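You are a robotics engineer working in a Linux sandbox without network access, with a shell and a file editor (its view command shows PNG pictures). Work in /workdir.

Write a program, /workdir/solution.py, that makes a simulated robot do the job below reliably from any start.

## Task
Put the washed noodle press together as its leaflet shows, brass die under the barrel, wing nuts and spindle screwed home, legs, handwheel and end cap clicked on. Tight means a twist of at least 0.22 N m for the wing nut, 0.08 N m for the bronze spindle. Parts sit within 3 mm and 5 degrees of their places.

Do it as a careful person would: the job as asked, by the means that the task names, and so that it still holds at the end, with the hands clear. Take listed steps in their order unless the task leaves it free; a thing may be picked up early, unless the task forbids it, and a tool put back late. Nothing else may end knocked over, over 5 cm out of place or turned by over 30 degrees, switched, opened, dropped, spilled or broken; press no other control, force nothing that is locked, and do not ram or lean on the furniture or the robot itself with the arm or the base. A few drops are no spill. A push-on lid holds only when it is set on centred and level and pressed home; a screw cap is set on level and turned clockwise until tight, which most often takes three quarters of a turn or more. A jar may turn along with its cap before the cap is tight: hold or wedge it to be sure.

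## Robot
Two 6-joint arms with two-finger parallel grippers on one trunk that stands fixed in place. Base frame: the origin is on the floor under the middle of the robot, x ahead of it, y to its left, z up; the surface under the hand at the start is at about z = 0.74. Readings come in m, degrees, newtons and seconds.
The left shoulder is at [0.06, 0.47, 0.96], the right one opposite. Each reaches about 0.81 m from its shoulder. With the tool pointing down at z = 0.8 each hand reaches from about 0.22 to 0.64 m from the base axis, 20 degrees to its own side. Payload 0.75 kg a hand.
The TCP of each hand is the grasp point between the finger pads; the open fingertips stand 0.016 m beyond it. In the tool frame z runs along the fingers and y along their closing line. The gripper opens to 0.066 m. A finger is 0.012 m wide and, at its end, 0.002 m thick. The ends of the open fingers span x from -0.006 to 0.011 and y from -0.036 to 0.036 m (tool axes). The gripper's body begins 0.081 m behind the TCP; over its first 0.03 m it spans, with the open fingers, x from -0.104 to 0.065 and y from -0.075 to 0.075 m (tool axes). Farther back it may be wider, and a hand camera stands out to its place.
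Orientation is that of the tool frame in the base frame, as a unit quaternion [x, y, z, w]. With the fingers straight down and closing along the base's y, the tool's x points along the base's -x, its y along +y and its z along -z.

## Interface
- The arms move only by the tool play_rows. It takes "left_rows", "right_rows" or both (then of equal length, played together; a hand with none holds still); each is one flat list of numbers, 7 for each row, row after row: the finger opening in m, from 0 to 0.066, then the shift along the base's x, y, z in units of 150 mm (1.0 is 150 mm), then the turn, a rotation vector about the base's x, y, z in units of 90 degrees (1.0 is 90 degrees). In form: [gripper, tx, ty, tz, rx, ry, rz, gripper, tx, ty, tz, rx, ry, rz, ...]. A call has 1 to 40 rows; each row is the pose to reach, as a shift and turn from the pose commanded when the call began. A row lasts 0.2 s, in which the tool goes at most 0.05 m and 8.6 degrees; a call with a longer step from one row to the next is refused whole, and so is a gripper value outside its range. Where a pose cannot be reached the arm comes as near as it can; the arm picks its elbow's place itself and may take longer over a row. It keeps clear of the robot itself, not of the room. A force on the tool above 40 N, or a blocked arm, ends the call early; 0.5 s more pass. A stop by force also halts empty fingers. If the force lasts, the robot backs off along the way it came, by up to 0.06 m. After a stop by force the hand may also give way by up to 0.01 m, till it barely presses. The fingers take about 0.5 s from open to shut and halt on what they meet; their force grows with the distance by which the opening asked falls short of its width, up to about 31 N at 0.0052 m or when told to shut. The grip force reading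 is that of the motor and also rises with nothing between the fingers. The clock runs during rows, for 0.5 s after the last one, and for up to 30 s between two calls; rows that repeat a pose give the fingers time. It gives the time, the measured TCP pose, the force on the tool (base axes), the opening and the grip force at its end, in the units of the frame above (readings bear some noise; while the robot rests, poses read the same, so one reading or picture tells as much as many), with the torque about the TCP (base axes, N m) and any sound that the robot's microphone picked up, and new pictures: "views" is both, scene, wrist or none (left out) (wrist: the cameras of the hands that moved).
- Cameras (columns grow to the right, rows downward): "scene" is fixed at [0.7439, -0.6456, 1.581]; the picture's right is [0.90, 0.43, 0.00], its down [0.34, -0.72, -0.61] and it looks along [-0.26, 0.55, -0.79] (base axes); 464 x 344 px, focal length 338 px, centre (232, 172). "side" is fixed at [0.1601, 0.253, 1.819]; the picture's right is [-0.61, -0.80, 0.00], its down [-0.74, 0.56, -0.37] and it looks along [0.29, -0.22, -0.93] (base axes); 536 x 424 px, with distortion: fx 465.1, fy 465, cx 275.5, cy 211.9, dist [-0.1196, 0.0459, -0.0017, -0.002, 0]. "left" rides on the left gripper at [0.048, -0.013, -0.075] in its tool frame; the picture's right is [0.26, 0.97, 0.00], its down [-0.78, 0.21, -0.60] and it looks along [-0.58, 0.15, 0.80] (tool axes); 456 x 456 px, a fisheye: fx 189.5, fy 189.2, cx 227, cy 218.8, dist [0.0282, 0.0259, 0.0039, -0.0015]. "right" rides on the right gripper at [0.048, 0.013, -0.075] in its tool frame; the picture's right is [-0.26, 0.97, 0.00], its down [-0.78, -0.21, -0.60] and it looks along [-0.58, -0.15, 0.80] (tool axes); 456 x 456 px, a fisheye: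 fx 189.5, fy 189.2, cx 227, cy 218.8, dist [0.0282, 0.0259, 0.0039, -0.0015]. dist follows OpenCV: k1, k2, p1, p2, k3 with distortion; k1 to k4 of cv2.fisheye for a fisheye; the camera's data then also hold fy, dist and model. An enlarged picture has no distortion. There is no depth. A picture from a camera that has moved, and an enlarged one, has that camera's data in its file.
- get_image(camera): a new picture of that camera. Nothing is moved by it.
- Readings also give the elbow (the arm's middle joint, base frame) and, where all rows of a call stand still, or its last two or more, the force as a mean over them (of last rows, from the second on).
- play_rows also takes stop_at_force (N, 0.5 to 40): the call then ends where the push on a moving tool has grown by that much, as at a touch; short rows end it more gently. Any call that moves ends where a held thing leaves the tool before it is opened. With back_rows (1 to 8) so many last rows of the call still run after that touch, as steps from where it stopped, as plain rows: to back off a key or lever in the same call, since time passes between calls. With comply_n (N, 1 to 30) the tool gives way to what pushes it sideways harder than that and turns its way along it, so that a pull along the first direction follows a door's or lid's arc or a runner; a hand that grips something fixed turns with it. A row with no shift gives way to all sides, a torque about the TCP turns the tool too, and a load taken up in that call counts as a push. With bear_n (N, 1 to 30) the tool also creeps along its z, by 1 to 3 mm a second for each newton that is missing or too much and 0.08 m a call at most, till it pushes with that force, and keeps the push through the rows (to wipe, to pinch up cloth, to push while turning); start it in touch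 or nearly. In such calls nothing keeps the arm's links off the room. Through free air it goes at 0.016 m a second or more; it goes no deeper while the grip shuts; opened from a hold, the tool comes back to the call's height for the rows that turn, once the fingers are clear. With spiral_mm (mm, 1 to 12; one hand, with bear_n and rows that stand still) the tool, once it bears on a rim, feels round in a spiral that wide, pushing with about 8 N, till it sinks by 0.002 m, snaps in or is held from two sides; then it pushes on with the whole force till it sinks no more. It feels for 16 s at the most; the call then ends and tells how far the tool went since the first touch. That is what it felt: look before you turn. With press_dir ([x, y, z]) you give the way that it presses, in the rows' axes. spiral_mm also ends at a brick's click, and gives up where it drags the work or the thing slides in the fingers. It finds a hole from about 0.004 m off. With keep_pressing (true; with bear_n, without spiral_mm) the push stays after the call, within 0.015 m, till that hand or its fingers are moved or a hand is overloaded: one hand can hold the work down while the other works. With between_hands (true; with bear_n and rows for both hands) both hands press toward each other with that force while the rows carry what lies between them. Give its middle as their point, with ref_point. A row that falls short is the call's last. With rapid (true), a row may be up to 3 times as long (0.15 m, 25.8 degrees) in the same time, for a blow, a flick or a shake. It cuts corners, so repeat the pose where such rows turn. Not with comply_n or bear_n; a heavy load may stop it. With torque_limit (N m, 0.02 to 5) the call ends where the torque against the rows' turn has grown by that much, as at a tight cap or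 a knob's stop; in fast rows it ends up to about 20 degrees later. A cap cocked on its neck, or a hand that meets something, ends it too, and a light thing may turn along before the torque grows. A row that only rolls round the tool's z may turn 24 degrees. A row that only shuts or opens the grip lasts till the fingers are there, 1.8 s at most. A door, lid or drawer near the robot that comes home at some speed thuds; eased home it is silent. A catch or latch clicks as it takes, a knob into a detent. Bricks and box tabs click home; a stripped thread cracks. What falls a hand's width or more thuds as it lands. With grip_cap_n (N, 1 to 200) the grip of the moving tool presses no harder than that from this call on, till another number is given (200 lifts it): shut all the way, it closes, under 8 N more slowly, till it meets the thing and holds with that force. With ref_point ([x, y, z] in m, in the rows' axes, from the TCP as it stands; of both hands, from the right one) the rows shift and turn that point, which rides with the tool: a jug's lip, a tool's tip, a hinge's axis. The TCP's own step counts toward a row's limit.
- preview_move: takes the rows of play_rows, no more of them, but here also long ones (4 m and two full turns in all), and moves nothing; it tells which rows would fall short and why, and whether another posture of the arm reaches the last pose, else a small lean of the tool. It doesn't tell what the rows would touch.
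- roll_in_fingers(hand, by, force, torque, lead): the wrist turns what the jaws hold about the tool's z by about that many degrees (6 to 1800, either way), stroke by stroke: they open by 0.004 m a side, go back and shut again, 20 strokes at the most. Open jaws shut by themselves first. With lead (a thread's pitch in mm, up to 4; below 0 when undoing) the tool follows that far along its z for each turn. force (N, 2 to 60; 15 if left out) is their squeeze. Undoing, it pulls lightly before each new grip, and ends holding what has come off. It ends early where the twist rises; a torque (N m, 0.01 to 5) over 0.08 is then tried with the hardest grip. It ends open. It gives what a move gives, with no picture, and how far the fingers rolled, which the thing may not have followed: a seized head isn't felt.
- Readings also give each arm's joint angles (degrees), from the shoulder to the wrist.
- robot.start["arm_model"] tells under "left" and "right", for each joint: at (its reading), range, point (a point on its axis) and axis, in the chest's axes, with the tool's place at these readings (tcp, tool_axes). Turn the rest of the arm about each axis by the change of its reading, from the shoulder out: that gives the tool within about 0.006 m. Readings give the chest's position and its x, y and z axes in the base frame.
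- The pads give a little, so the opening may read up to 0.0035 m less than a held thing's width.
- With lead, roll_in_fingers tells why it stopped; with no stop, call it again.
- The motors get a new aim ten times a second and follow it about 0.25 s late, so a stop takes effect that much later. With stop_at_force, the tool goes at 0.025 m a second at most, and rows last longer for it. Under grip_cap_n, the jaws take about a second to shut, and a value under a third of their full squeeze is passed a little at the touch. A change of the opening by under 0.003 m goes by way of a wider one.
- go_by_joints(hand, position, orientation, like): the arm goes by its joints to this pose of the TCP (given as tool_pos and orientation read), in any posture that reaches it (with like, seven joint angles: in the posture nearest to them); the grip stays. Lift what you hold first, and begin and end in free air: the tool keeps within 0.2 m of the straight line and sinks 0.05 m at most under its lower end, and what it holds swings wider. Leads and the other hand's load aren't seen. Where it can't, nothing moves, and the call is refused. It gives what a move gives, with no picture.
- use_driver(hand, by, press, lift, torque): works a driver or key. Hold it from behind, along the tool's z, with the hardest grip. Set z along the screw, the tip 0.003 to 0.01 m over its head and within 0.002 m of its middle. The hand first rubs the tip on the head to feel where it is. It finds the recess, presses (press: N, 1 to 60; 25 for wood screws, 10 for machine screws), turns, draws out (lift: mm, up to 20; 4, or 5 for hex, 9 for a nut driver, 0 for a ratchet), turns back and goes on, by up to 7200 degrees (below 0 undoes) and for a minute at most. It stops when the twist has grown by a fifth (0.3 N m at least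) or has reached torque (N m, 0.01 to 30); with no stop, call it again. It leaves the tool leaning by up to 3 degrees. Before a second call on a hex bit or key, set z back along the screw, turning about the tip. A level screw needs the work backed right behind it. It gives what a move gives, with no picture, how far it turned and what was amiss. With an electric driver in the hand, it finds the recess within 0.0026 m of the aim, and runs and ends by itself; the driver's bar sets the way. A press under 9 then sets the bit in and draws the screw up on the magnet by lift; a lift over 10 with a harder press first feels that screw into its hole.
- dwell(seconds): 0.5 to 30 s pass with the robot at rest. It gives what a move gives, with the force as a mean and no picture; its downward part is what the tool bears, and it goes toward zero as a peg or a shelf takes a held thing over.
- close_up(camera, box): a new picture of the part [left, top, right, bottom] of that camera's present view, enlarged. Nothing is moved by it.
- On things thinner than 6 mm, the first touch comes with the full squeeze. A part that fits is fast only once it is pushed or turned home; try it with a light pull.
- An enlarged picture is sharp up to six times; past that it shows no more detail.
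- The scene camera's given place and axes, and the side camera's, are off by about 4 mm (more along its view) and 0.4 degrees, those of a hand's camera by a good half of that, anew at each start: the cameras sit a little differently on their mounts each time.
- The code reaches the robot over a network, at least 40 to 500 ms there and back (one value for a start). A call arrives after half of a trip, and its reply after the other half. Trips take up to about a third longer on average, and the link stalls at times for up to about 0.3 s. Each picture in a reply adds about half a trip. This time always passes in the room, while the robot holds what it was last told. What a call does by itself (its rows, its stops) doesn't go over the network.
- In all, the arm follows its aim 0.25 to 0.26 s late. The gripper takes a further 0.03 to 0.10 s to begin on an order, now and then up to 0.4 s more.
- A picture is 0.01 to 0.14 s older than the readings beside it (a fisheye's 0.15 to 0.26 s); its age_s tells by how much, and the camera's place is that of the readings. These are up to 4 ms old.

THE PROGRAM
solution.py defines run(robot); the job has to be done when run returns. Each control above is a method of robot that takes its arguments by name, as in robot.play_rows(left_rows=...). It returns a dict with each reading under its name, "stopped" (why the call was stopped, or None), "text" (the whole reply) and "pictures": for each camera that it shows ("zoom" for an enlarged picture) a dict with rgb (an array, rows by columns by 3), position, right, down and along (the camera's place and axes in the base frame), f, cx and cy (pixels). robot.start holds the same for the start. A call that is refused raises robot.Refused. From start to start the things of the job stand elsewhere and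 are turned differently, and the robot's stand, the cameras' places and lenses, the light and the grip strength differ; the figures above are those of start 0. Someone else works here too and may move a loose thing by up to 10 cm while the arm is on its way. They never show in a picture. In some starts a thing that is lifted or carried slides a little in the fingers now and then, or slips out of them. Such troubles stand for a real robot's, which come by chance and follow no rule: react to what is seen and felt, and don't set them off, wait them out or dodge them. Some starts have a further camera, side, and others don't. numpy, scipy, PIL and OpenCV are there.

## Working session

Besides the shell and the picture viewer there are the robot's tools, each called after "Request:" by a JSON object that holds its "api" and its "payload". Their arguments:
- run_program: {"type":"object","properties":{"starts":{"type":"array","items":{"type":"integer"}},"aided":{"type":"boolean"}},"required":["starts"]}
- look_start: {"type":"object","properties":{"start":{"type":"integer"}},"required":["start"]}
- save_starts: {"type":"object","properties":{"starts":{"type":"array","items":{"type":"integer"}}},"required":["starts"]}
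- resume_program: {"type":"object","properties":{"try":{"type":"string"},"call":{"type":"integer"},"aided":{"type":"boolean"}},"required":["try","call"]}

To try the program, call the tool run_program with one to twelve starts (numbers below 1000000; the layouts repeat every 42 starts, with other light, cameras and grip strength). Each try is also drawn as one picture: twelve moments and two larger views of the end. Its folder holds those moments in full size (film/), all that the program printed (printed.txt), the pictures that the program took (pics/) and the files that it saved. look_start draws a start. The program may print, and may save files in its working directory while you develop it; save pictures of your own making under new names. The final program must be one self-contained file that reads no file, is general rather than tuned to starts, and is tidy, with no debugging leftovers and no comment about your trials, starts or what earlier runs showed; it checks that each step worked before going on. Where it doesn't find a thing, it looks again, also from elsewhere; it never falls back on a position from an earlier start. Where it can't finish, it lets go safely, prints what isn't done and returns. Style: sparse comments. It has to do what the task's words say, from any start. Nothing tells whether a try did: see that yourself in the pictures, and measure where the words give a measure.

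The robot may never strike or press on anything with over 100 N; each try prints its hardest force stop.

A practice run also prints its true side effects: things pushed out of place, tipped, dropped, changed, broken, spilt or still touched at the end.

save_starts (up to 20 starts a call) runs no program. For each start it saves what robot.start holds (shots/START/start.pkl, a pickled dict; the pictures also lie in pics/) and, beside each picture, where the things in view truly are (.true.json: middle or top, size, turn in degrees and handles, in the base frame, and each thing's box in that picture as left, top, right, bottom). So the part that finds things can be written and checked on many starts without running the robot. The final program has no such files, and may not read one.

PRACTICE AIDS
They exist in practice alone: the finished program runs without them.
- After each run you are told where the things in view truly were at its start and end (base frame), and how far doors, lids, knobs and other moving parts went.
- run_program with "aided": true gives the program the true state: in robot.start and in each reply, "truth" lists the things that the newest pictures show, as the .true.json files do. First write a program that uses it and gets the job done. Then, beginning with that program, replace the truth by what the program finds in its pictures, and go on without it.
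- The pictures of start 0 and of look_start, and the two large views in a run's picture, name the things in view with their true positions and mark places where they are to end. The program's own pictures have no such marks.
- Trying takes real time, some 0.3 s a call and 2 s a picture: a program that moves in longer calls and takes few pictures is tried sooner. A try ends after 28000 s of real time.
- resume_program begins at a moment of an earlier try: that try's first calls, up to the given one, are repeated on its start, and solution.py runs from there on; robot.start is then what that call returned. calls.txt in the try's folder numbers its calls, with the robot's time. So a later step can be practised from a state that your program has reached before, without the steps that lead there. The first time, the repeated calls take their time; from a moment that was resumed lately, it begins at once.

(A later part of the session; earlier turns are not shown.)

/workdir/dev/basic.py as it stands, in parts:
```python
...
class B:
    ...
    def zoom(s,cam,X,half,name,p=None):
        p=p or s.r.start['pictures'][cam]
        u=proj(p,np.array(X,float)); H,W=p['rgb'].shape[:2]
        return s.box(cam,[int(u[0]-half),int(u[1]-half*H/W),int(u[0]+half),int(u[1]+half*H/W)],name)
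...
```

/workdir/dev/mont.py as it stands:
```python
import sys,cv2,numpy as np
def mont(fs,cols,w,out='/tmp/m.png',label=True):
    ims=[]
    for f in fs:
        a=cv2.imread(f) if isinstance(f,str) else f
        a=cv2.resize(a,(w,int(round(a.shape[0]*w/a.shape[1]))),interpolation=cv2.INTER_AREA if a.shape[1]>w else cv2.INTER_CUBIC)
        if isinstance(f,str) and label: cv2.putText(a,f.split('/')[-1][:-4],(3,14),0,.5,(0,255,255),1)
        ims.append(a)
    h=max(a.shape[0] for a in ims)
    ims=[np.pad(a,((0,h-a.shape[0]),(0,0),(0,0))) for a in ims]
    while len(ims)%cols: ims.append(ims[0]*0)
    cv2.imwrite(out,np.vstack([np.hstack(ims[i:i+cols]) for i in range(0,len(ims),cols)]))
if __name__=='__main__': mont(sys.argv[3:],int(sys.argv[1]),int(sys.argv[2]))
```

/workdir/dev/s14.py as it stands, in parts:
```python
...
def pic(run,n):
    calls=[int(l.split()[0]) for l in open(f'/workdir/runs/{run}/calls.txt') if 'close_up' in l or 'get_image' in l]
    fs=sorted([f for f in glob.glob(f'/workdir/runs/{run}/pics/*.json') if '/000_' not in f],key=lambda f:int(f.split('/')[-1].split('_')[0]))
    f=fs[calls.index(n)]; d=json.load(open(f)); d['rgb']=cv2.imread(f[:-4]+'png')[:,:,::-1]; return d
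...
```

Request:
{"api": "run_program", "payload": {"starts": [1008,1009,1012,1013,1015,1016,1020,1021,1024,1025,1026,1027]}}

```text
start 1008: the program ran to its end; ended at 2222 s after 1296 calls; force stops 1, the hardest at 40 N; side effects: none; picture: runs/045_start1008/film.png
truly, at the start (base frame, m): green press base middle [0.539, -0.014, 0.756], turned 6.0 degrees; white catch dish middle [0.345, 0.292, 0.754], turned -90.0 degrees; press table middle [0.583, 0.266, 0.807], turned -90.0 degrees; brass die middle [0.332, 0.028, 0.749], turned -100.0 degrees; black die middle [0.368, -0.051, 0.749], turned -59.0 degrees; white die middle [0.319, -0.161, 0.749], turned 93.0 degrees; orange seal middle [0.306, 0.111, 0.752], turned -83.0 degrees; steel barrel middle [0.352, 0.195, 0.775], turned -85.0 degrees; cream piston middle [0.468, -0.157, 0.778], turned -93.0 degrees; blue barrel lid middle [0.498, -0.235, 0.748], turned -84.0 degrees; green yoke middle [0.617, -0.209, 0.747], turned -82.0 degrees; steel leg middle [0.385, 0.364, 0.775], turned 67.0 degrees; steel leg middle [0.492, 0.227, 0.775], turned -46.0 degrees; steel leg middle [0.466, 0.164, 0.775], turned -92.0 degrees; steel leg middle [0.389, 0.05, 0.775], turned 47.0 degrees; wing nut middle [0.332, -0.231, 0.749], turned -157.0 degrees
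truly, at the end (base frame, m): green press base middle [0.539, -0.014, 0.756], turned 5.0 degrees; white catch dish middle [0.537, 0.016, 0.77], turned 5.0 degrees; press table middle [0.536, 0.016, 0.883], turned -175.0 degrees; brass die middle [0.536, 0.016, 0.833], turned -85.0 degrees; black die middle [0.505, -0.073, 0.765], turned -92.0 degrees; white die middle [0.585, -0.064, 0.765], turned 8.0 degrees; orange seal middle [0.536, 0.016, 0.826], turned 111.0 degrees; steel barrel middle [0.536, 0.017, 0.864], turned 40.0 degrees; cream piston middle [0.536, 0.017, 0.88], turned -141.0 degrees; blue barrel lid middle [0.536, 0.017, 0.901], turned -179.0 degrees; green yoke middle [0.537, 0.016, 0.931], turned -175.0 degrees; steel leg middle [0.453, 0.045, 0.792], turned 103.0 degrees; steel leg middle [0.612, 0.06, 0.792], turned 27.0 degrees; steel leg middle [0.46, -0.027, 0.792], turned -47.0 degrees; steel leg middle [0.619, -0.012, 0.792], turned -18.0 degrees; wing nut middle [0.593, 0.022, 0.947], turned -16.0 degrees
wing nut: tight after 6.23 turns, 0.2 mm from its place
wing nut: tight after 6.13 turns, 0.0 mm from its place
spindle: tight after 4.4 turns of the hand, 0.0 mm from its place
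The press is assembled.

start 1009: the program ran to its end; ended at 2070 s after 1194 calls; force stops 0; side effects: none; picture: runs/045_start1009/film.png
truly, at the start (base frame, m): green press base middle [0.526, 0.01, 0.756], turned 8.0 degrees; white catch dish middle [0.323, 0.328, 0.754], turned -86.0 degrees; press table middle [0.573, 0.251, 0.807], turned -83.0 degrees; brass die middle [0.37, 0.033, 0.749], turned -96.0 degrees; black die middle [0.305, -0.043, 0.749], turned 42.0 degrees; white die middle [0.369, -0.126, 0.749], turned -85.0 degrees; orange seal middle [0.295, 0.092, 0.752], turned -86.0 degrees; steel barrel middle [0.338, 0.197, 0.775], turned -114.0 degrees; cream piston middle [0.381, -0.252, 0.778], turned 23.0 degrees; blue barrel lid middle [0.471, -0.261, 0.748], turned -76.0 degrees; green yoke middle [0.563, -0.152, 0.747], turned -16.0 degrees; steel leg middle [0.46, 0.316, 0.775], turned -129.0 degrees; steel leg middle [0.414, 0.302, 0.775], turned -99.0 degrees; steel leg middle [0.459, 0.265, 0.775], turned -98.0 degrees; steel leg middle [0.467, 0.181, 0.775], turned 110.0 degrees; wing nut middle [0.333, -0.37, 0.749], turned 151.0 degrees
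truly, at the end (base frame, m): green press base middle [0.526, 0.01, 0.756], turned 8.0 degrees; white catch dish middle [0.522, 0.04, 0.77], turned 0.0 degrees; press table middle [0.522, 0.04, 0.883], turned -172.0 degrees; brass die middle [0.522, 0.04, 0.833], turned 171.0 degrees; black die middle [0.494, -0.05, 0.765], turned -30.0 degrees; white die middle [0.573, -0.037, 0.765], turned 13.0 degrees; orange seal middle [0.522, 0.04, 0.826], turned 12.0 degrees; steel barrel middle [0.521, 0.04, 0.864], turned -179.0 degrees; cream piston middle [0.522, 0.04, 0.88], turned 171.0 degrees; blue barrel lid middle [0.521, 0.04, 0.901], turned 2.0 degrees; green yoke middle [0.522, 0.04, 0.931], turned 7.0 degrees; steel leg middle [0.448, -0.007, 0.792], turned 150.0 degrees; steel leg middle [0.438, 0.064, 0.792], turned -120.0 degrees; steel leg middle [0.596, 0.087, 0.792], turned 131.0 degrees; steel leg middle [0.606, 0.016, 0.792], turned 19.0 degrees; wing nut middle [0.464, 0.032, 0.947], turned -10.0 degrees
wing nut: tight after 6.15 turns, 0.1 mm from its place
wing nut: tight after 6.16 turns, 0.0 mm from its place
spindle: tight after 4.5 turns of the hand, 0.0 mm from its place
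The press is assembled.

start 1012: the program ran to its end; ended at 2473 s after 1324 calls; force stops 1, the hardest at 40 N; side effects: none; picture: runs/045_start1012/film.png
truly, at the start (base frame, m): green press base middle [0.459, -0.004, 0.756], turned -92.0 degrees; white catch dish middle [0.345, 0.292, 0.754], turned -90.0 degrees; press table middle [0.571, 0.266, 0.807], turned -111.0 degrees; brass die middle [0.325, 0.04, 0.749], turned -98.0 degrees; black die middle [0.362, -0.26, 0.749], turned -111.0 degrees; white die middle [0.328, -0.159, 0.749], turned 160.0 degrees; orange seal middle [0.325, 0.112, 0.752], turned -90.0 degrees; steel barrel middle [0.332, 0.194, 0.775], turned -86.0 degrees; cream piston middle [0.449, -0.162, 0.778], turned -107.0 degrees; blue barrel lid middle [0.467, -0.242, 0.748], turned -88.0 degrees; green yoke middle [0.619, -0.292, 0.747], turned 89.0 degrees; steel leg middle [0.373, 0.363, 0.775], turned 179.0 degrees; steel leg middle [0.451, 0.325, 0.775], turned 37.0 degrees; steel leg middle [0.432, 0.232, 0.775], turned 47.0 degrees; steel leg middle [0.4, 0.184, 0.775], turned -105.0 degrees; wing nut middle [0.512, -0.426, 0.749], turned -70.0 degrees
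truly, at the end (base frame, m): green press base middle [0.459, -0.004, 0.756], turned -92.0 degrees; white catch dish middle [0.489, -0.006, 0.77], turned 121.0 degrees; press table middle [0.488, -0.006, 0.883], turned -92.0 degrees; brass die middle [0.487, -0.006, 0.833], turned -110.0 degrees; black die middle [0.405, 0.039, 0.765], turned -34.0 degrees; white die middle [0.402, -0.041, 0.765], turned -82.0 degrees; orange seal middle [0.488, -0.006, 0.826], turned -142.0 degrees; steel barrel middle [0.488, -0.005, 0.864], turned 152.0 degrees; cream piston middle [0.489, -0.006, 0.88], turned 150.0 degrees; blue barrel lid middle [0.489, -0.006, 0.901], turned 42.0 degrees; green yoke middle [0.488, -0.007, 0.931], turned 88.0 degrees; steel leg middle [0.45, -0.084, 0.792], turned 37.0 degrees; steel leg middle [0.522, -0.087, 0.792], turned -94.0 degrees; steel leg middle [0.528, 0.073, 0.792], turned -35.0 degrees; steel leg middle [0.456, 0.076, 0.792], turned -138.0 degrees; wing nut middle [0.486, -0.064, 0.947], turned -7.0 degrees
wing nut: tight after 6.13 turns, 0.0 mm from its place
wing nut: it is not to be found
wing nut: tight after 6.12 turns, 0.0 mm from its place
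spindle: tight after 4.5 turns of the hand, 0.0 mm from its place
end cap: the right arm was stopped (stopped in row 2 (right hand): the force on the tool passed its limit at 40 N (the readings are from after the stop); the commanded pose is now the measured one)
The press is assembled.

start 1013: the program ran to its end; ended at 2944 s after 1523 calls; force stops 0; side effects: none; picture: runs/045_start1013/film.png
truly, at the start (base frame, m): green press base middle [0.531, 0.041, 0.756], turned -14.0 degrees; white catch dish middle [0.353, 0.364, 0.754], turned -7.0 degrees; press table middle [0.56, 0.266, 0.807], turned -100.0 degrees; brass die middle [0.345, 0.046, 0.749], turned -117.0 degrees; black die middle [0.308, -0.178, 0.749], turned 7.0 degrees; white die middle [0.328, -0.331, 0.749], turned -75.0 degrees; orange seal middle [0.302, 0.136, 0.752], turned -76.0 degrees; steel barrel middle [0.406, 0.252, 0.775], turned -77.0 degrees; cream piston middle [0.398, -0.153, 0.778], turned 105.0 degrees; blue barrel lid middle [0.345, -0.05, 0.748], turned 156.0 degrees; green yoke middle [0.619, -0.174, 0.747], turned -60.0 degrees; steel leg middle [0.541, 0.405, 0.775], turned 143.0 degrees; steel leg middle [0.456, 0.316, 0.775], turned -92.0 degrees; steel leg middle [0.321, 0.276, 0.775], turned 5.0 degrees; steel leg middle [0.411, 0.181, 0.775], turned 136.0 degrees; wing nut middle [0.684, -0.309, 0.749], turned 105.0 degrees
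truly, at the end (base frame, m): green press base middle [0.531, 0.041, 0.756], turned -14.0 degrees; white catch dish middle [0.539, 0.069, 0.77], turned 92.0 degrees; press table middle [0.538, 0.07, 0.883], turned -14.0 degrees; brass die middle [0.538, 0.07, 0.833], turned 108.0 degrees; black die middle [0.479, -0.003, 0.765], turned 133.0 degrees; white die middle [0.557, -0.022, 0.765], turned 52.0 degrees; orange seal middle [0.537, 0.07, 0.826], turned -27.0 degrees; steel barrel middle [0.538, 0.07, 0.864], turned 10.0 degrees; cream piston middle [0.538, 0.071, 0.88], turned 79.0 degrees; blue barrel lid middle [0.537, 0.07, 0.901], turned -138.0 degrees; green yoke middle [0.538, 0.071, 0.931], turned -14.0 degrees; steel leg middle [0.624, 0.086, 0.792], turned -171.0 degrees; steel leg middle [0.607, 0.016, 0.792], turned -27.0 degrees; steel leg middle [0.469, 0.124, 0.792], turned 25.0 degrees; steel leg middle [0.452, 0.054, 0.792], turned 162.0 degrees; wing nut middle [0.482, 0.084, 0.947], turned 97.0 degrees
dish: it is not where it was
wing nut: tight after 6.10 turns, 0.1 mm from its place
wing nut: tight after 6.14 turns, 0.0 mm from its place
spindle: it did not go in
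spindle: it did not go in
spindle: it did not go in
spindle: it did not go in
spindle: tight after 4.5 turns of the hand, 0.0 mm from its place
The press is assembled.

start 1015: the program ran to its end; ended at 2384 s after 1268 calls; force stops 0; side effects: none; picture: runs/045_start1015/film.png
truly, at the start (base frame, m): green press base middle [0.516, -0.012, 0.756], turned -2.0 degrees; white catch dish middle [0.332, 0.332, 0.754], turned -174.0 degrees; press table middle [0.576, 0.225, 0.807], turned 76.0 degrees; brass die middle [0.293, 0.02, 0.749], turned 172.0 degrees; black die middle [0.337, -0.262, 0.749], turned -138.0 degrees; white die middle [0.313, -0.127, 0.749], turned -64.0 degrees; orange seal middle [0.352, 0.098, 0.752], turned -86.0 degrees; steel barrel middle [0.323, 0.214, 0.775], turned -77.0 degrees; cream piston middle [0.609, -0.357, 0.778], turned 157.0 degrees; blue barrel lid middle [0.463, -0.223, 0.748], turned 87.0 degrees; green yoke middle [0.561, -0.202, 0.747], turned -117.0 degrees; steel leg middle [0.415, 0.367, 0.775], turned -108.0 degrees; steel leg middle [0.476, 0.277, 0.775], turned 73.0 degrees; steel leg middle [0.411, 0.241, 0.775], turned -92.0 degrees; steel leg middle [0.454, 0.192, 0.775], turned -49.0 degrees; wing nut middle [0.38, -0.188, 0.749], turned -93.0 degrees
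truly, at the end (base frame, m): green press base middle [0.516, -0.012, 0.756], turned -2.0 degrees; white catch dish middle [0.517, 0.017, 0.77], turned -94.0 degrees; press table middle [0.517, 0.019, 0.883], turned -2.0 degrees; brass die middle [0.517, 0.019, 0.833], turned -171.0 degrees; black die middle [0.474, -0.064, 0.765], turned -171.0 degrees; white die middle [0.554, -0.068, 0.765], turned -156.0 degrees; orange seal middle [0.517, 0.018, 0.826], turned 143.0 degrees; steel barrel middle [0.517, 0.018, 0.864], turned -159.0 degrees; cream piston middle [0.517, 0.018, 0.88], turned 144.0 degrees; blue barrel lid middle [0.517, 0.018, 0.901], turned -14.0 degrees; green yoke middle [0.517, 0.019, 0.931], turned 178.0 degrees; steel leg middle [0.438, 0.057, 0.792], turned -72.0 degrees; steel leg middle [0.598, 0.051, 0.792], turned 143.0 degrees; steel leg middle [0.435, -0.015, 0.792], turned -175.0 degrees; steel leg middle [0.595, -0.021, 0.792], turned -155.0 degrees; wing nut middle [0.459, 0.021, 0.947], turned -45.0 degrees
brass die: it has slipped out of the fingers
wing nut: tight after 6.05 turns, 0.0 mm from its place
wing nut: tight after 6.18 turns, 0.0 mm from its place
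spindle: tight after 4.3 turns of the hand, 0.0 mm from its place
handwheel: it has slipped out of the fingers
The press is assembled.

start 1016: the program ran to its end; ended at 3109 s after 1442 calls; force stops 0; side effects: none; picture: runs/045_start1016/film.png
truly, at the start (base frame, m): green press base middle [0.54, 0.03, 0.756], turned 9.0 degrees; white catch dish middle [0.359, 0.365, 0.754], turned -90.0 degrees; press table middle [0.575, 0.302, 0.807], turned -95.0 degrees; brass die middle [0.373, 0.053, 0.749], turned -1.0 degrees; black die middle [0.377, -0.045, 0.749], turned 60.0 degrees; white die middle [0.396, -0.22, 0.749], turned 4.0 degrees; orange seal middle [0.36, 0.143, 0.752], turned -90.0 degrees; steel barrel middle [0.353, 0.246, 0.775], turned -87.0 degrees; cream piston middle [0.482, -0.134, 0.778], turned -61.0 degrees; blue barrel lid middle [0.579, -0.194, 0.748], turned -95.0 degrees; green yoke middle [0.704, -0.175, 0.747], turned -76.0 degrees; steel leg middle [0.467, 0.393, 0.775], turned 151.0 degrees; steel leg middle [0.466, 0.319, 0.775], turned -81.0 degrees; steel leg middle [0.481, 0.251, 0.775], turned -92.0 degrees; steel leg middle [0.453, 0.199, 0.775], turned 171.0 degrees; wing nut middle [0.689, -0.29, 0.749], turned -178.0 degrees
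truly, at the end (base frame, m): green press base middle [0.54, 0.03, 0.756], turned 9.0 degrees; white catch dish middle [0.536, 0.06, 0.77], turned -24.0 degrees; press table middle [0.535, 0.06, 0.883], turned -171.0 degrees; brass die middle [0.536, 0.06, 0.833], turned -82.0 degrees; black die middle [0.51, -0.03, 0.765], turned 9.0 degrees; white die middle [0.589, -0.017, 0.765], turned 143.0 degrees; orange seal middle [0.535, 0.06, 0.826], turned -171.0 degrees; steel barrel middle [0.535, 0.061, 0.864], turned 42.0 degrees; cream piston middle [0.535, 0.061, 0.88], turned -84.0 degrees; blue barrel lid middle [0.535, 0.061, 0.901], turned -48.0 degrees; green yoke middle [0.534, 0.06, 0.931], turned -171.0 degrees; steel leg middle [0.45, 0.082, 0.792], turned 101.0 degrees; steel leg middle [0.462, 0.011, 0.792], turned -51.0 degrees; steel leg middle [0.608, 0.109, 0.792], turned 177.0 degrees; steel leg middle [0.62, 0.038, 0.792], turned 91.0 degrees; wing nut middle [0.592, 0.07, 0.947], turned 105.0 degrees
wing nut: tight after 6.10 turns, 0.0 mm from its place
wing nut: tight after 6.21 turns, 0.4 mm from its place
spindle: it did not go in
spindle: it did not go in
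spindle: it did not go in
spindle: it did not go in
spindle: tight after 4.5 turns of the hand, 0.0 mm from its place
The press is assembled.

start 1020: the program ran to its end; ended at 2656 s after 1349 calls; force stops 0; side effects: none; picture: runs/045_start1020/film.png
truly, at the start (base frame, m): green press base middle [0.499, -0.002, 0.756], turned -96.0 degrees; white catch dish middle [0.374, 0.307, 0.754], turned -66.0 degrees; press table middle [0.596, 0.256, 0.807], turned -87.0 degrees; brass die middle [0.312, 0.018, 0.749], turned -77.0 degrees; black die middle [0.349, -0.062, 0.749], turned -94.0 degrees; white die middle [0.313, -0.132, 0.749], turned -28.0 degrees; orange seal middle [0.297, 0.1, 0.752], turned -95.0 degrees; steel barrel middle [0.354, 0.204, 0.775], turned -90.0 degrees; cream piston middle [0.679, -0.299, 0.778], turned -62.0 degrees; blue barrel lid middle [0.516, -0.245, 0.748], turned -96.0 degrees; green yoke middle [0.598, -0.218, 0.747], turned -90.0 degrees; steel leg middle [0.509, 0.241, 0.775], turned 58.0 degrees; steel leg middle [0.492, 0.184, 0.775], turned -123.0 degrees; steel leg middle [0.295, 0.221, 0.775], turned 17.0 degrees; steel leg middle [0.385, 0.146, 0.775], turned -79.0 degrees; wing nut middle [0.491, -0.168, 0.749], turned -167.0 degrees
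truly, at the end (base frame, m): green press base middle [0.499, -0.002, 0.756], turned -96.0 degrees; white catch dish middle [0.529, -0.005, 0.77], turned 139.0 degrees; press table middle [0.528, -0.004, 0.883], turned -96.0 degrees; brass die middle [0.528, -0.005, 0.833], turned 47.0 degrees; black die middle [0.448, 0.043, 0.765], turned -30.0 degrees; white die middle [0.441, -0.036, 0.765], turned 6.0 degrees; orange seal middle [0.529, -0.005, 0.826], turned 96.0 degrees; steel barrel middle [0.529, -0.005, 0.864], turned -172.0 degrees; cream piston middle [0.529, -0.004, 0.88], turned -28.0 degrees; blue barrel lid middle [0.53, -0.004, 0.901], turned -134.0 degrees; green yoke middle [0.529, -0.004, 0.931], turned -96.0 degrees; steel leg middle [0.501, 0.079, 0.792], turned 42.0 degrees; steel leg middle [0.572, 0.071, 0.792], turned 171.0 degrees; steel leg middle [0.485, -0.081, 0.792], turned -20.0 degrees; steel leg middle [0.556, -0.088, 0.792], turned -155.0 degrees; wing nut middle [0.522, -0.062, 0.947], turned -171.0 degrees
lid: it is not where it was
wing nut: tight after 6.21 turns, 0.0 mm from its place
wing nut: it is not to be seen on its thread
wing nut: tight after 0.04 turns, 0.1 mm from its place
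spindle: tight after 4.2 turns of the hand, 0.0 mm from its place
handwheel: the right arm was stopped (stopped in row 15 (right hand): the held thing left the tool; the commanded pose is now the measured one)
handwheel: it has slipped out of the fingers
The press is assembled.

start 1021: the program ran to its end; ended at 2373 s after 1362 calls; force stops 1, the hardest at 40 N; side effects: none; picture: runs/045_start1021/film.png
truly, at the start (base frame, m): green press base middle [0.495, -0.058, 0.756], turned -90.0 degrees; white catch dish middle [0.318, 0.269, 0.754], turned -161.0 degrees; press table middle [0.532, 0.208, 0.807], turned -90.0 degrees; brass die middle [0.311, -0.018, 0.749], turned -35.0 degrees; black die middle [0.352, -0.119, 0.749], turned -67.0 degrees; white die middle [0.321, -0.274, 0.749], turned -159.0 degrees; orange seal middle [0.325, 0.062, 0.752], turned -90.0 degrees; steel barrel middle [0.311, 0.145, 0.775], turned -19.0 degrees; cream piston middle [0.475, -0.214, 0.778], turned -105.0 degrees; blue barrel lid middle [0.482, -0.296, 0.748], turned -15.0 degrees; green yoke middle [0.665, -0.254, 0.747], turned -86.0 degrees; steel leg middle [0.404, 0.296, 0.775], turned 19.0 degrees; steel leg middle [0.417, 0.171, 0.775], turned -107.0 degrees; steel leg middle [0.484, 0.081, 0.775], turned -109.0 degrees; steel leg middle [0.383, 0.074, 0.775], turned -88.0 degrees; wing nut middle [0.64, -0.103, 0.749], turned -145.0 degrees
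truly, at the end (base frame, m): green press base middle [0.495, -0.058, 0.756], turned -90.0 degrees; white catch dish middle [0.525, -0.059, 0.77], turned 34.0 degrees; press table middle [0.524, -0.059, 0.883], turned 90.0 degrees; brass die middle [0.525, -0.059, 0.833], turned -176.0 degrees; black die middle [0.44, -0.019, 0.765], turned -28.0 degrees; white die middle [0.44, -0.098, 0.765], turned -28.0 degrees; orange seal middle [0.524, -0.059, 0.826], turned 162.0 degrees; steel barrel middle [0.525, -0.059, 0.864], turned -20.0 degrees; cream piston middle [0.525, -0.059, 0.88], turned 154.0 degrees; blue barrel lid middle [0.525, -0.059, 0.901], turned -54.0 degrees; green yoke middle [0.525, -0.059, 0.931], turned -90.0 degrees; steel leg middle [0.489, -0.138, 0.792], turned 40.0 degrees; steel leg middle [0.561, -0.138, 0.792], turned -137.0 degrees; steel leg middle [0.561, 0.022, 0.792], turned -178.0 degrees; steel leg middle [0.489, 0.022, 0.792], turned -119.0 degrees; wing nut middle [0.524, -0.117, 0.947], turned -174.0 degrees
dish: it has slipped out of the fingers
dish: the left arm was stopped (stopped in row 4 (left hand): the force on the tool passed its limit at 40 N (the readings are from after the stop); the commanded pose is now the measured one)
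barrel: it did not go in
wing nut: tight after 6.08 turns, 0.0 mm from its place
wing nut: tight after 6.09 turns, 0.2 mm from its place
spindle: tight after 4.7 turns of the hand, 0.0 mm from its place
The press is assembled.

start 1024: the program ran to its end; ended at 2482 s after 1272 calls; force stops 0; side effects: none; picture: runs/045_start1024/film.png
truly, at the start (base frame, m): green press base middle [0.495, 0.142, 0.756], turned -90.0 degrees; white catch dish middle [0.333, 0.471, 0.754], turned -82.0 degrees; press table middle [0.555, 0.38, 0.807], turned -94.0 degrees; brass die middle [0.328, 0.177, 0.749], turned -103.0 degrees; black die middle [0.356, 0.104, 0.749], turned 115.0 degrees; white die middle [0.407, -0.091, 0.749], turned -90.0 degrees; orange seal middle [0.299, 0.271, 0.752], turned -105.0 degrees; steel barrel middle [0.368, 0.354, 0.775], turned 0.0 degrees; cream piston middle [0.522, -0.012, 0.778], turned -83.0 degrees; blue barrel lid middle [0.513, -0.091, 0.748], turned -89.0 degrees; green yoke middle [0.605, -0.072, 0.747], turned -95.0 degrees; steel leg middle [0.658, 0.487, 0.775], turned 88.0 degrees; steel leg middle [0.442, 0.442, 0.775], turned 45.0 degrees; steel leg middle [0.436, 0.394, 0.775], turned -79.0 degrees; steel leg middle [0.444, 0.329, 0.775], turned -46.0 degrees; wing nut middle [0.307, -0.194, 0.749], turned 39.0 degrees
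truly, at the end (base frame, m): green press base middle [0.495, 0.142, 0.756], turned -90.0 degrees; white catch dish middle [0.526, 0.142, 0.77], turned 158.0 degrees; press table middle [0.525, 0.142, 0.883], turned -90.0 degrees; brass die middle [0.526, 0.141, 0.833], turned -73.0 degrees; black die middle [0.441, 0.182, 0.765], turned -15.0 degrees; white die middle [0.44, 0.101, 0.765], turned -10.0 degrees; orange seal middle [0.526, 0.142, 0.826], turned 145.0 degrees; steel barrel middle [0.526, 0.141, 0.864], turned 19.0 degrees; cream piston middle [0.526, 0.141, 0.88], turned -71.0 degrees; blue barrel lid middle [0.527, 0.141, 0.901], turned -109.0 degrees; green yoke middle [0.526, 0.142, 0.931], turned 90.0 degrees; steel leg middle [0.561, 0.062, 0.792], turned 88.0 degrees; steel leg middle [0.489, 0.062, 0.792], turned 85.0 degrees; steel leg middle [0.489, 0.222, 0.792], turned -109.0 degrees; steel leg middle [0.561, 0.222, 0.792], turned -46.0 degrees; wing nut middle [0.526, 0.2, 0.947], turned 110.0 degrees
yoke: it is not where it was
wing nut: tight after 6.15 turns, 0.0 mm from its place
wing nut: tight after 6.12 turns, 0.0 mm from its place
spindle: tight after 4.9 turns of the hand, 0.0 mm from its place
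The press is assembled.

start 1025: the program ran to its end; ended at 2234 s after 1257 calls; force stops 0; side effects: none; picture: runs/045_start1025/film.png
truly, at the start (base frame, m): green press base middle [0.495, -0.008, 0.756], turned -90.0 degrees; white catch dish middle [0.344, 0.304, 0.754], turned -74.0 degrees; press table middle [0.574, 0.267, 0.807], turned -90.0 degrees; brass die middle [0.289, 0.012, 0.749], turned -88.0 degrees; black die middle [0.357, 0.008, 0.749], turned 6.0 degrees; white die middle [0.635, -0.081, 0.749], turned 89.0 degrees; orange seal middle [0.338, 0.089, 0.752], turned -84.0 degrees; steel barrel middle [0.31, 0.203, 0.775], turned -94.0 degrees; cream piston middle [0.518, -0.197, 0.778], turned -118.0 degrees; blue barrel lid middle [0.384, -0.258, 0.748], turned -113.0 degrees; green yoke middle [0.652, -0.318, 0.747], turned -61.0 degrees; steel leg middle [0.483, 0.34, 0.775], turned -66.0 degrees; steel leg middle [0.443, 0.29, 0.775], turned -74.0 degrees; steel leg middle [0.44, 0.246, 0.775], turned -64.0 degrees; steel leg middle [0.484, 0.151, 0.775], turned 153.0 degrees; wing nut middle [0.357, -0.166, 0.749], turned -64.0 degrees
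truly, at the end (base frame, m): green press base middle [0.495, -0.008, 0.756], turned -90.0 degrees; white catch dish middle [0.526, -0.008, 0.77], turned 131.0 degrees; press table middle [0.525, -0.009, 0.883], turned -90.0 degrees; brass die middle [0.525, -0.008, 0.833], turned 128.0 degrees; black die middle [0.44, 0.032, 0.765], turned 7.0 degrees; white die middle [0.441, -0.049, 0.765], turned -72.0 degrees; orange seal middle [0.525, -0.009, 0.826], turned 175.0 degrees; steel barrel middle [0.525, -0.008, 0.864], turned -4.0 degrees; cream piston middle [0.525, -0.008, 0.88], turned -59.0 degrees; blue barrel lid middle [0.524, -0.008, 0.901], turned 46.0 degrees; green yoke middle [0.525, -0.008, 0.931], turned 89.0 degrees; steel leg middle [0.561, -0.088, 0.792], turned -126.0 degrees; steel leg middle [0.489, -0.088, 0.792], turned 16.0 degrees; steel leg middle [0.489, 0.072, 0.792], turned -10.0 degrees; steel leg middle [0.561, 0.072, 0.792], turned -166.0 degrees; wing nut middle [0.524, -0.067, 0.947], turned -9.0 degrees
wing nut: tight after 6.19 turns, 0.0 mm from its place
wing nut: tight after 6.14 turns, 0.0 mm from its place
spindle: tight after 4.5 turns of the hand, 0.0 mm from its place
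The press is assembled.

start 1026: the program ran to its end; ended at 2264 s after 1168 calls; force stops 0; side effects: none; picture: runs/045_start1026/film.png
truly, at the start (base frame, m): green press base middle [0.481, -0.004, 0.756], turned -5.0 degrees; white catch dish middle [0.344, 0.284, 0.754], turned -113.0 degrees; press table middle [0.656, 0.318, 0.807], turned 177.0 degrees; brass die middle [0.306, -0.074, 0.749], turned -108.0 degrees; black die middle [0.306, 0.043, 0.749], turned 155.0 degrees; white die middle [0.327, -0.183, 0.749], turned -154.0 degrees; orange seal middle [0.314, 0.131, 0.752], turned -99.0 degrees; steel barrel middle [0.614, 0.172, 0.775], turned -16.0 degrees; cream piston middle [0.321, -0.283, 0.778], turned -7.0 degrees; blue barrel lid middle [0.473, -0.177, 0.748], turned -40.0 degrees; green yoke middle [0.572, -0.212, 0.747], turned -86.0 degrees; steel leg middle [0.494, 0.358, 0.775], turned -120.0 degrees; steel leg middle [0.472, 0.276, 0.775], turned -126.0 degrees; steel leg middle [0.407, 0.121, 0.775], turned -62.0 degrees; steel leg middle [0.501, 0.117, 0.775], turned -88.0 degrees; wing nut middle [0.635, -0.18, 0.749], turned 75.0 degrees
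truly, at the end (base frame, m): green press base middle [0.481, -0.004, 0.756], turned -5.0 degrees; white catch dish middle [0.485, 0.026, 0.77], turned -40.0 degrees; press table middle [0.484, 0.026, 0.883], turned -5.0 degrees; black die middle [0.437, -0.054, 0.765], turned -179.0 degrees; white die middle [0.517, -0.061, 0.765], turned 131.0 degrees; orange seal middle [0.484, 0.025, 0.826], turned -42.0 degrees; steel barrel middle [0.484, 0.026, 0.864], turned -31.0 degrees; cream piston middle [0.484, 0.025, 0.88], turned -82.0 degrees; blue barrel lid middle [0.484, 0.025, 0.901], turned -136.0 degrees; green yoke middle [0.484, 0.026, 0.931], turned 175.0 degrees; steel leg middle [0.408, 0.069, 0.792], turned -134.0 degrees; steel leg middle [0.401, -0.003, 0.792], turned -152.0 degrees; steel leg middle [0.561, -0.017, 0.792], turned -77.0 degrees; steel leg middle [0.567, 0.055, 0.792], turned -143.0 degrees; wing nut middle [0.541, 0.021, 0.947], turned 2.0 degrees; wing nut middle [0.426, 0.031, 0.947], turned -176.0 degrees
wing nut: tight after 6.17 turns, 0.0 mm from its place
wing nut: tight after 6.20 turns, 0.0 mm from its place
spindle: tight after 4.9 turns of the hand, 0.0 mm from its place
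The press is assembled.

start 1027: the program ran to its end; ended at 2177 s after 1235 calls; force stops 0; side effects: none; picture: runs/045_start1027/film.png
truly, at the start (base frame, m): green press base middle [0.514, 0.095, 0.756], turned 19.0 degrees; white catch dish middle [0.325, 0.413, 0.754], turned -78.0 degrees; press table middle [0.574, 0.351, 0.807], turned -90.0 degrees; brass die middle [0.304, 0.14, 0.749], turned -81.0 degrees; black die middle [0.537, -0.067, 0.749], turned 4.0 degrees; white die middle [0.314, -0.08, 0.749], turned 174.0 degrees; orange seal middle [0.312, 0.217, 0.752], turned -74.0 degrees; steel barrel middle [0.343, 0.302, 0.775], turned -96.0 degrees; cream piston middle [0.413, -0.152, 0.778], turned -159.0 degrees; blue barrel lid middle [0.526, -0.137, 0.748], turned -87.0 degrees; green yoke middle [0.626, -0.157, 0.747], turned -93.0 degrees; steel leg middle [0.468, 0.439, 0.775], turned -139.0 degrees; steel leg middle [0.481, 0.343, 0.775], turned -81.0 degrees; steel leg middle [0.419, 0.345, 0.775], turned -98.0 degrees; steel leg middle [0.414, 0.256, 0.775], turned -121.0 degrees; wing nut middle [0.347, 0.004, 0.749], turned 49.0 degrees
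truly, at the end (base frame, m): green press base middle [0.514, 0.095, 0.756], turned 19.0 degrees; white catch dish middle [0.504, 0.123, 0.77], turned -27.0 degrees; press table middle [0.504, 0.123, 0.883], turned -161.0 degrees; brass die middle [0.505, 0.123, 0.833], turned -142.0 degrees; black die middle [0.494, 0.03, 0.765], turned 4.0 degrees; white die middle [0.571, 0.056, 0.765], turned 93.0 degrees; orange seal middle [0.505, 0.123, 0.826], turned -135.0 degrees; steel barrel middle [0.504, 0.123, 0.864], turned -7.0 degrees; cream piston middle [0.504, 0.124, 0.88], turned 172.0 degrees; blue barrel lid middle [0.504, 0.123, 0.901], turned -15.0 degrees; green yoke middle [0.504, 0.123, 0.931], turned -161.0 degrees; steel leg middle [0.569, 0.183, 0.792], turned -120.0 degrees; steel leg middle [0.592, 0.115, 0.792], turned 6.0 degrees; steel leg middle [0.417, 0.131, 0.792], turned -119.0 degrees; steel leg middle [0.441, 0.063, 0.792], turned -130.0 degrees; wing nut middle [0.559, 0.142, 0.947], turned 91.0 degrees
dish: it is not where it was
wing nut: tight after 6.08 turns, 0.0 mm from its place
wing nut: tight after 6.14 turns, 0.1 mm from its place
spindle: tight after 5.0 turns of the hand, 0.0 mm from its place
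The press is assembled.
```

```bash
cd /workdir && cat dev/ends.py && python3 dev/ends.py 045 && ls runs/045_start1026 runs/045_start1026/film && ls runs/045_start1026/pics | wc -l && ls runs/045_start1026/pics | tail -5
```

```text
from lib import *
ims=[]
for d in sorted(glob.glob(f'/workdir/runs/{sys.argv[1]}_*')):
    im=cv2.imread(sorted(glob.glob(d+'/film/*'))[-1]); f=im.astype(int)
    g=((f[...,1]>f[...,2]*1.35)&(f[...,1]>f[...,0]*1.1)&(f[...,1]>35)).astype(np.float32); g[330:]=0
    y,x=np.unravel_index(cv2.GaussianBlur(g,(0,0),30).argmax(),g.shape); y=np.clip(y-15,80,320); x=np.clip(x,80,560)
    c=cv2.resize(im[y-80:y+80,x-80:x+80],(380,380),interpolation=cv2.INTER_CUBIC); cv2.putText(c,d.split('start')[-1],(5,25),0,.9,(0,255,255),2); ims.append(c)
mont(ims,4,380)
runs/045_start1026:
calls.txt
film
film.png
pics
printed.txt
solution.py

runs/045_start1026/film:
00_0s.png
01_65s.png
02_127s.png
03_208s.png
04_323s.png
05_503s.png
06_811s.png
07_999s.png
08_1232s.png
09_1515s.png
10_1869s.png
11_2264s.png
662
989_right.png
992_zoom.json
992_zoom.png
993_right.json
993_right.png
```

View /workdir/runs/045_start1026/film.png

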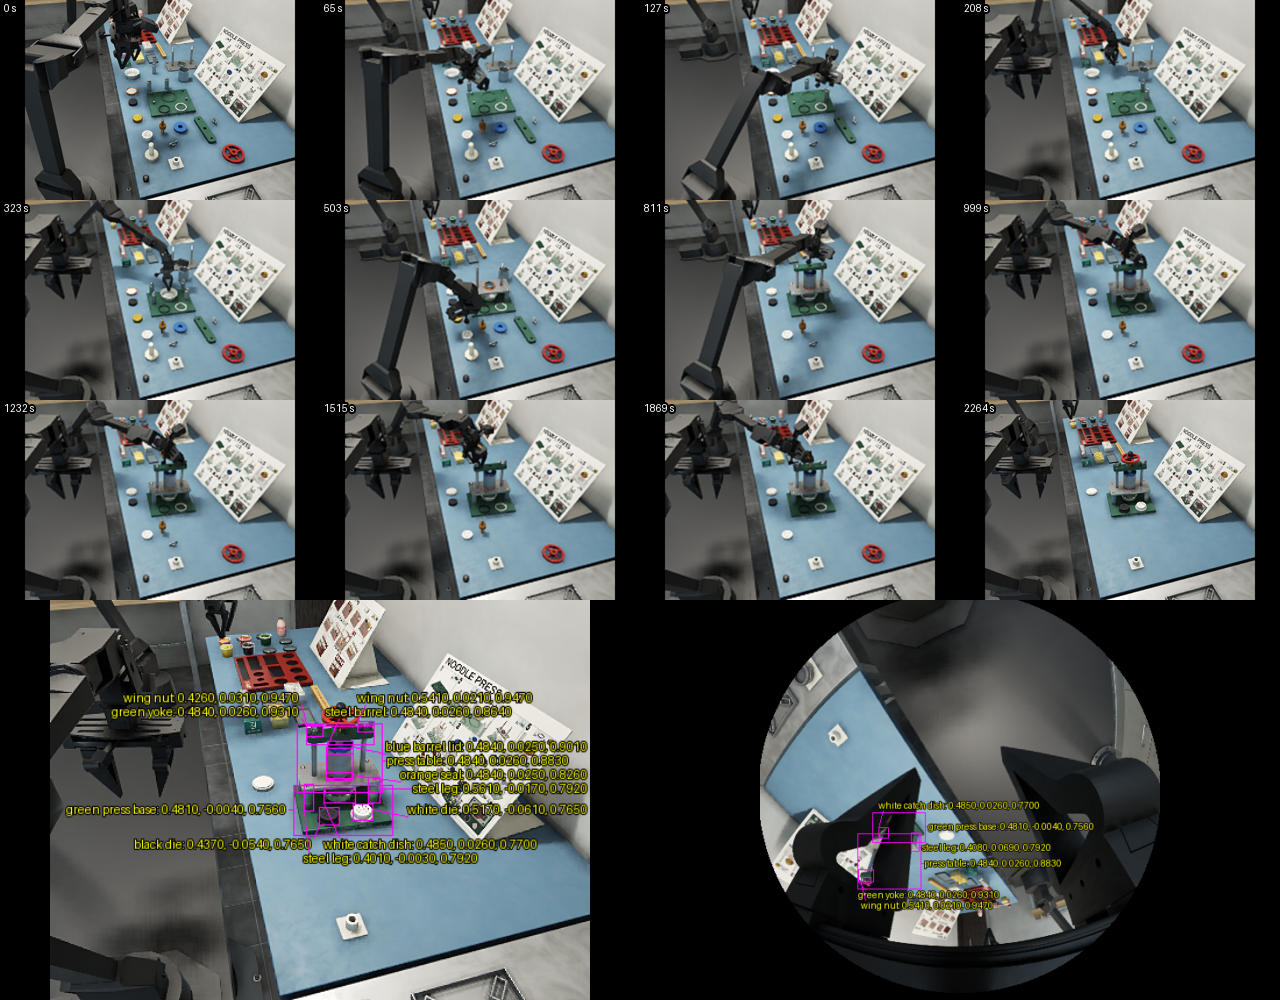

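```bash
cd /workdir && cp /tmp/m.png /tmp/ends.png && cat > dev/s48.py <<'E'
from lib import *
d='/workdir/runs/045_start1026'
t={int(l.split()[0]):float(l.split()[1]) for l in open(d+'/calls.txt')}
fs=sorted((int(os.path.basename(f).split('_')[0]),f) for f in glob.glob(d+'/pics/*zoom.png'))
fs=[(k,f) for k,f in fs if 510<t.get(k,0)<620]
ims=[]
for k,f in fs[:16]:
    c=cv2.resize(cv2.imread(f),(300,300)); cv2.putText(c,f'{t[k]:.0f}s',(5,25),0,.8,(0,255,255),2); ims.append(c)
mont(ims,4,300)
E
python3 dev/s48.py
```

```text
(no output)
```

View /tmp/m.png

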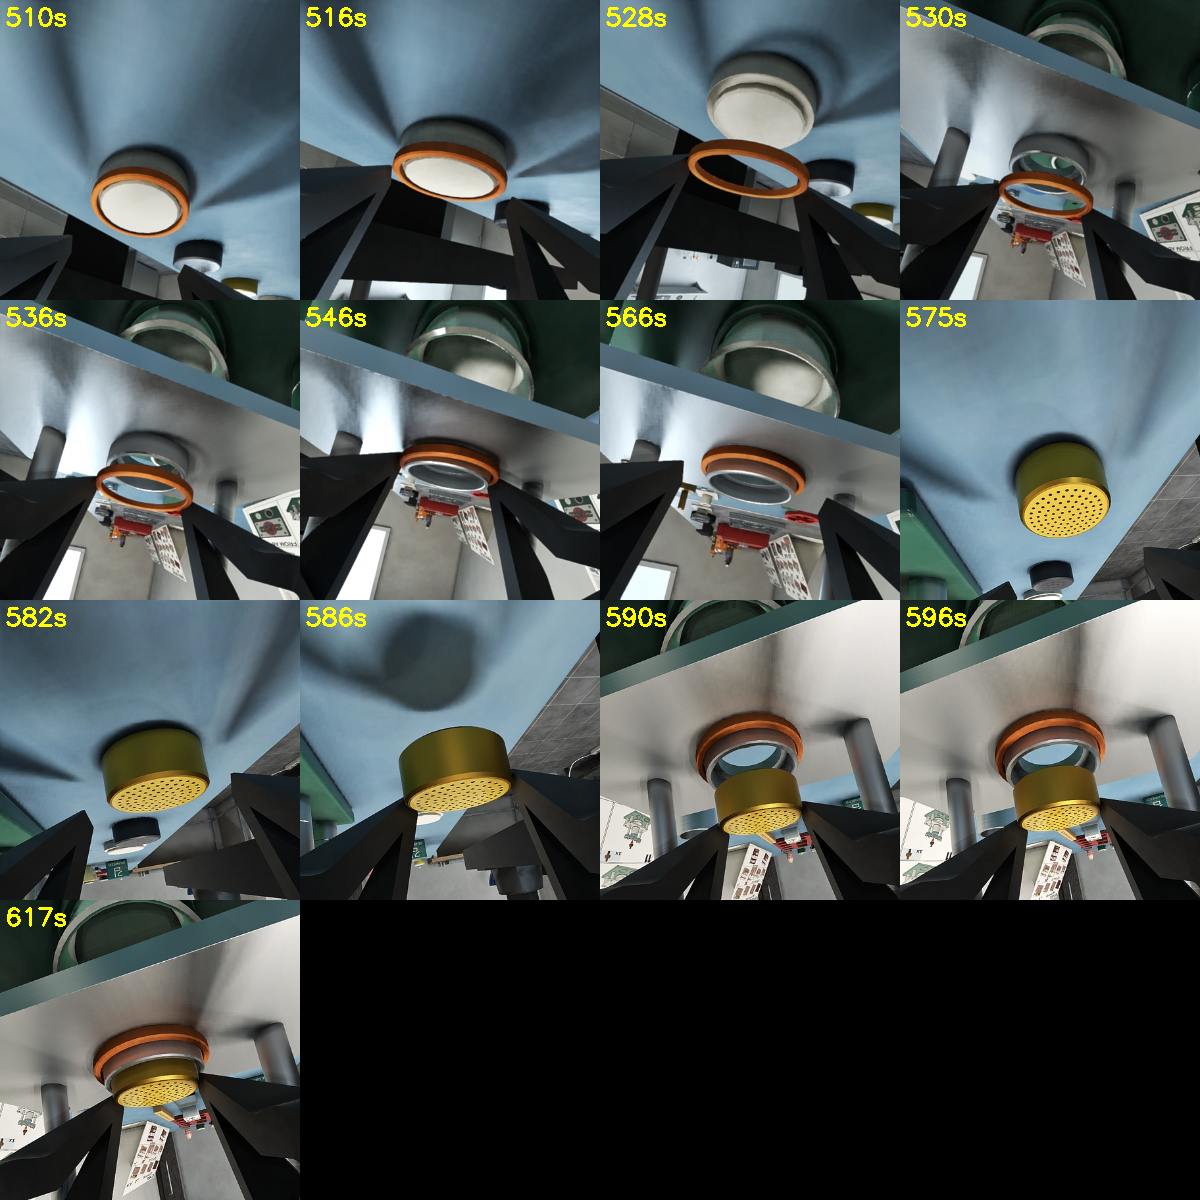

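View /tmp/ends.png

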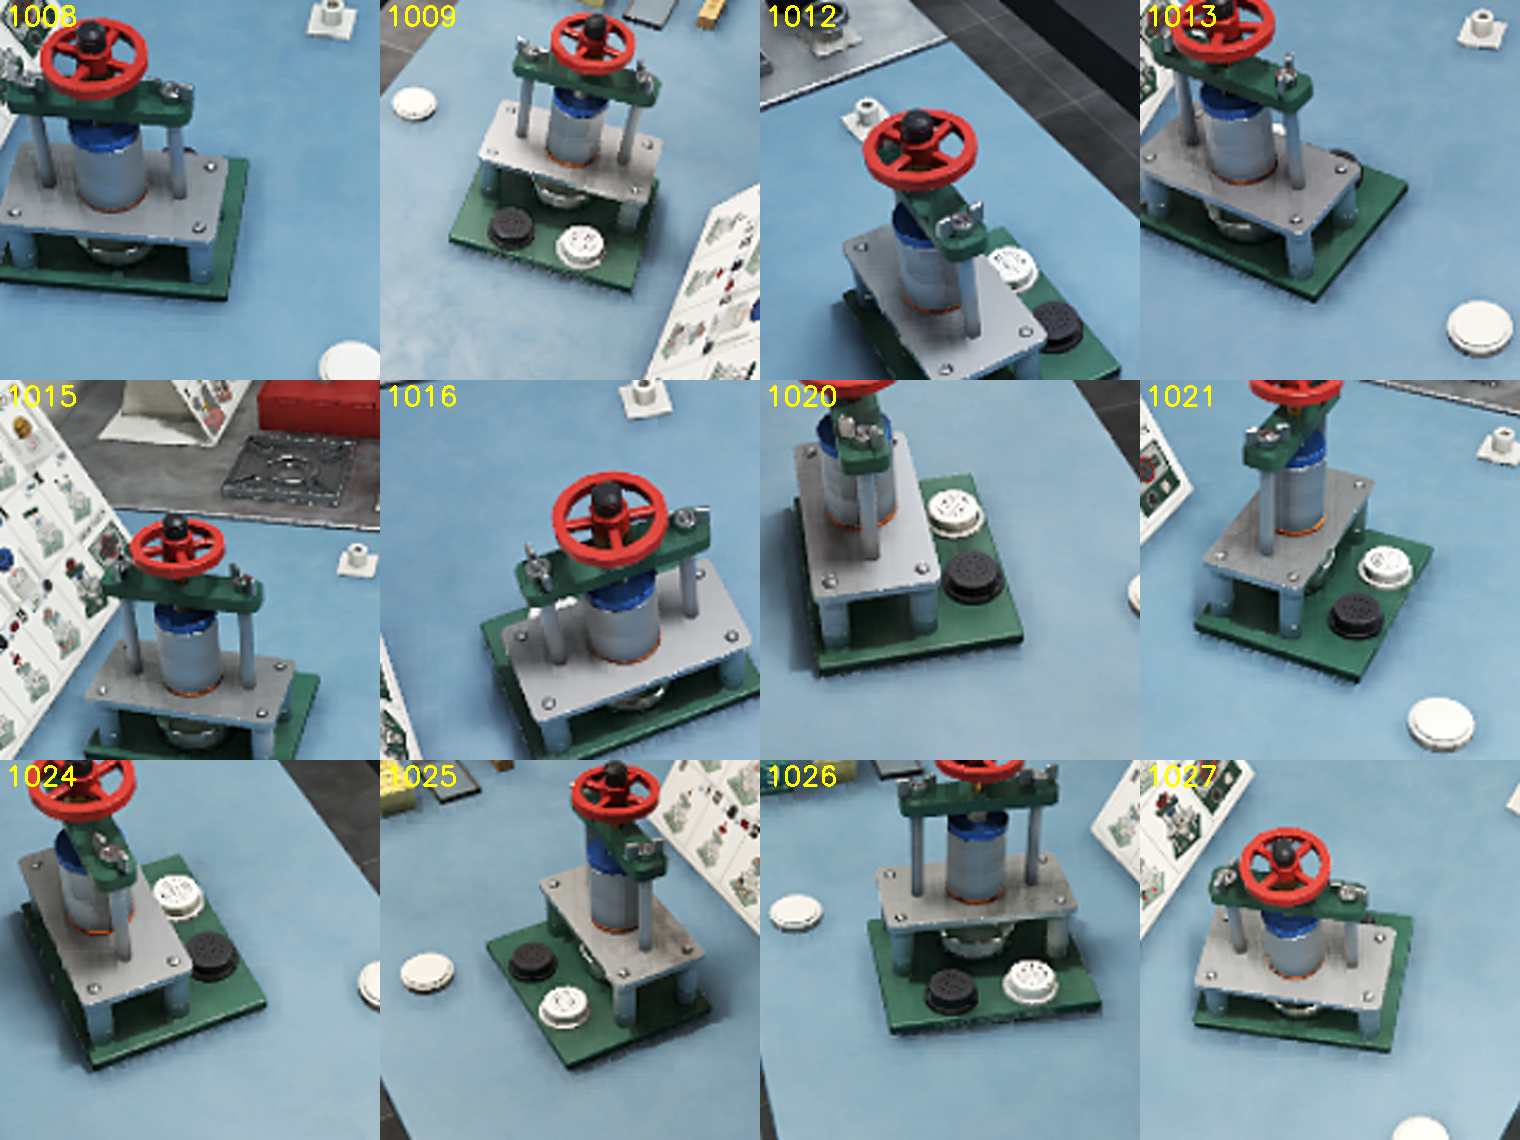

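```bash
cd /workdir && cat > dev/tops.py <<'E'
from lib import *
ims=[]
for d in sorted(glob.glob(f'/workdir/runs/{sys.argv[1]}_*')):
    im=cv2.imread(sorted(glob.glob(d+'/film/*'))[-1]); f=im.astype(int)
    g=((f[...,1]>f[...,2]*1.35)&(f[...,1]>f[...,0]*1.1)&(f[...,1]>35)).astype(np.float32); g[330:]=0
    y,x=np.unravel_index(cv2.GaussianBlur(g,(0,0),30).argmax(),g.shape)
    r=((f[...,2]>f[...,1]*2.5)&(f[...,2]>130)).astype(np.float32); m=np.zeros_like(r); m[max(y-130,0):y+10,max(x-70,0):x+70]=1
    y,x=np.unravel_index(cv2.GaussianBlur(r*m,(0,0),14).argmax(),g.shape); y=np.clip(y+15,50,350); x=np.clip(x,50,590)
    c=cv2.resize(im[y-50:y+50,x-50:x+50],(330,330),interpolation=cv2.INTER_CUBIC); cv2.putText(c,d.split('start')[-1],(5,25),0,.9,(0,255,255),2); ims.append(c)
mont(ims,4,330)
E
python3 dev/tops.py 045; grep -h "did not go in" runs/04[0-4]*/log.txt runs/03*/log.txt | wc -l; grep -c "spindle: it did not" runs/03*/printed.txt runs/04*/printed.txt | grep -v ":0"
```

```text
26
runs/035_start2/printed.txt:1
runs/038_start30/printed.txt:2
runs/045_start1013/printed.txt:4
runs/045_start1016/printed.txt:4
```

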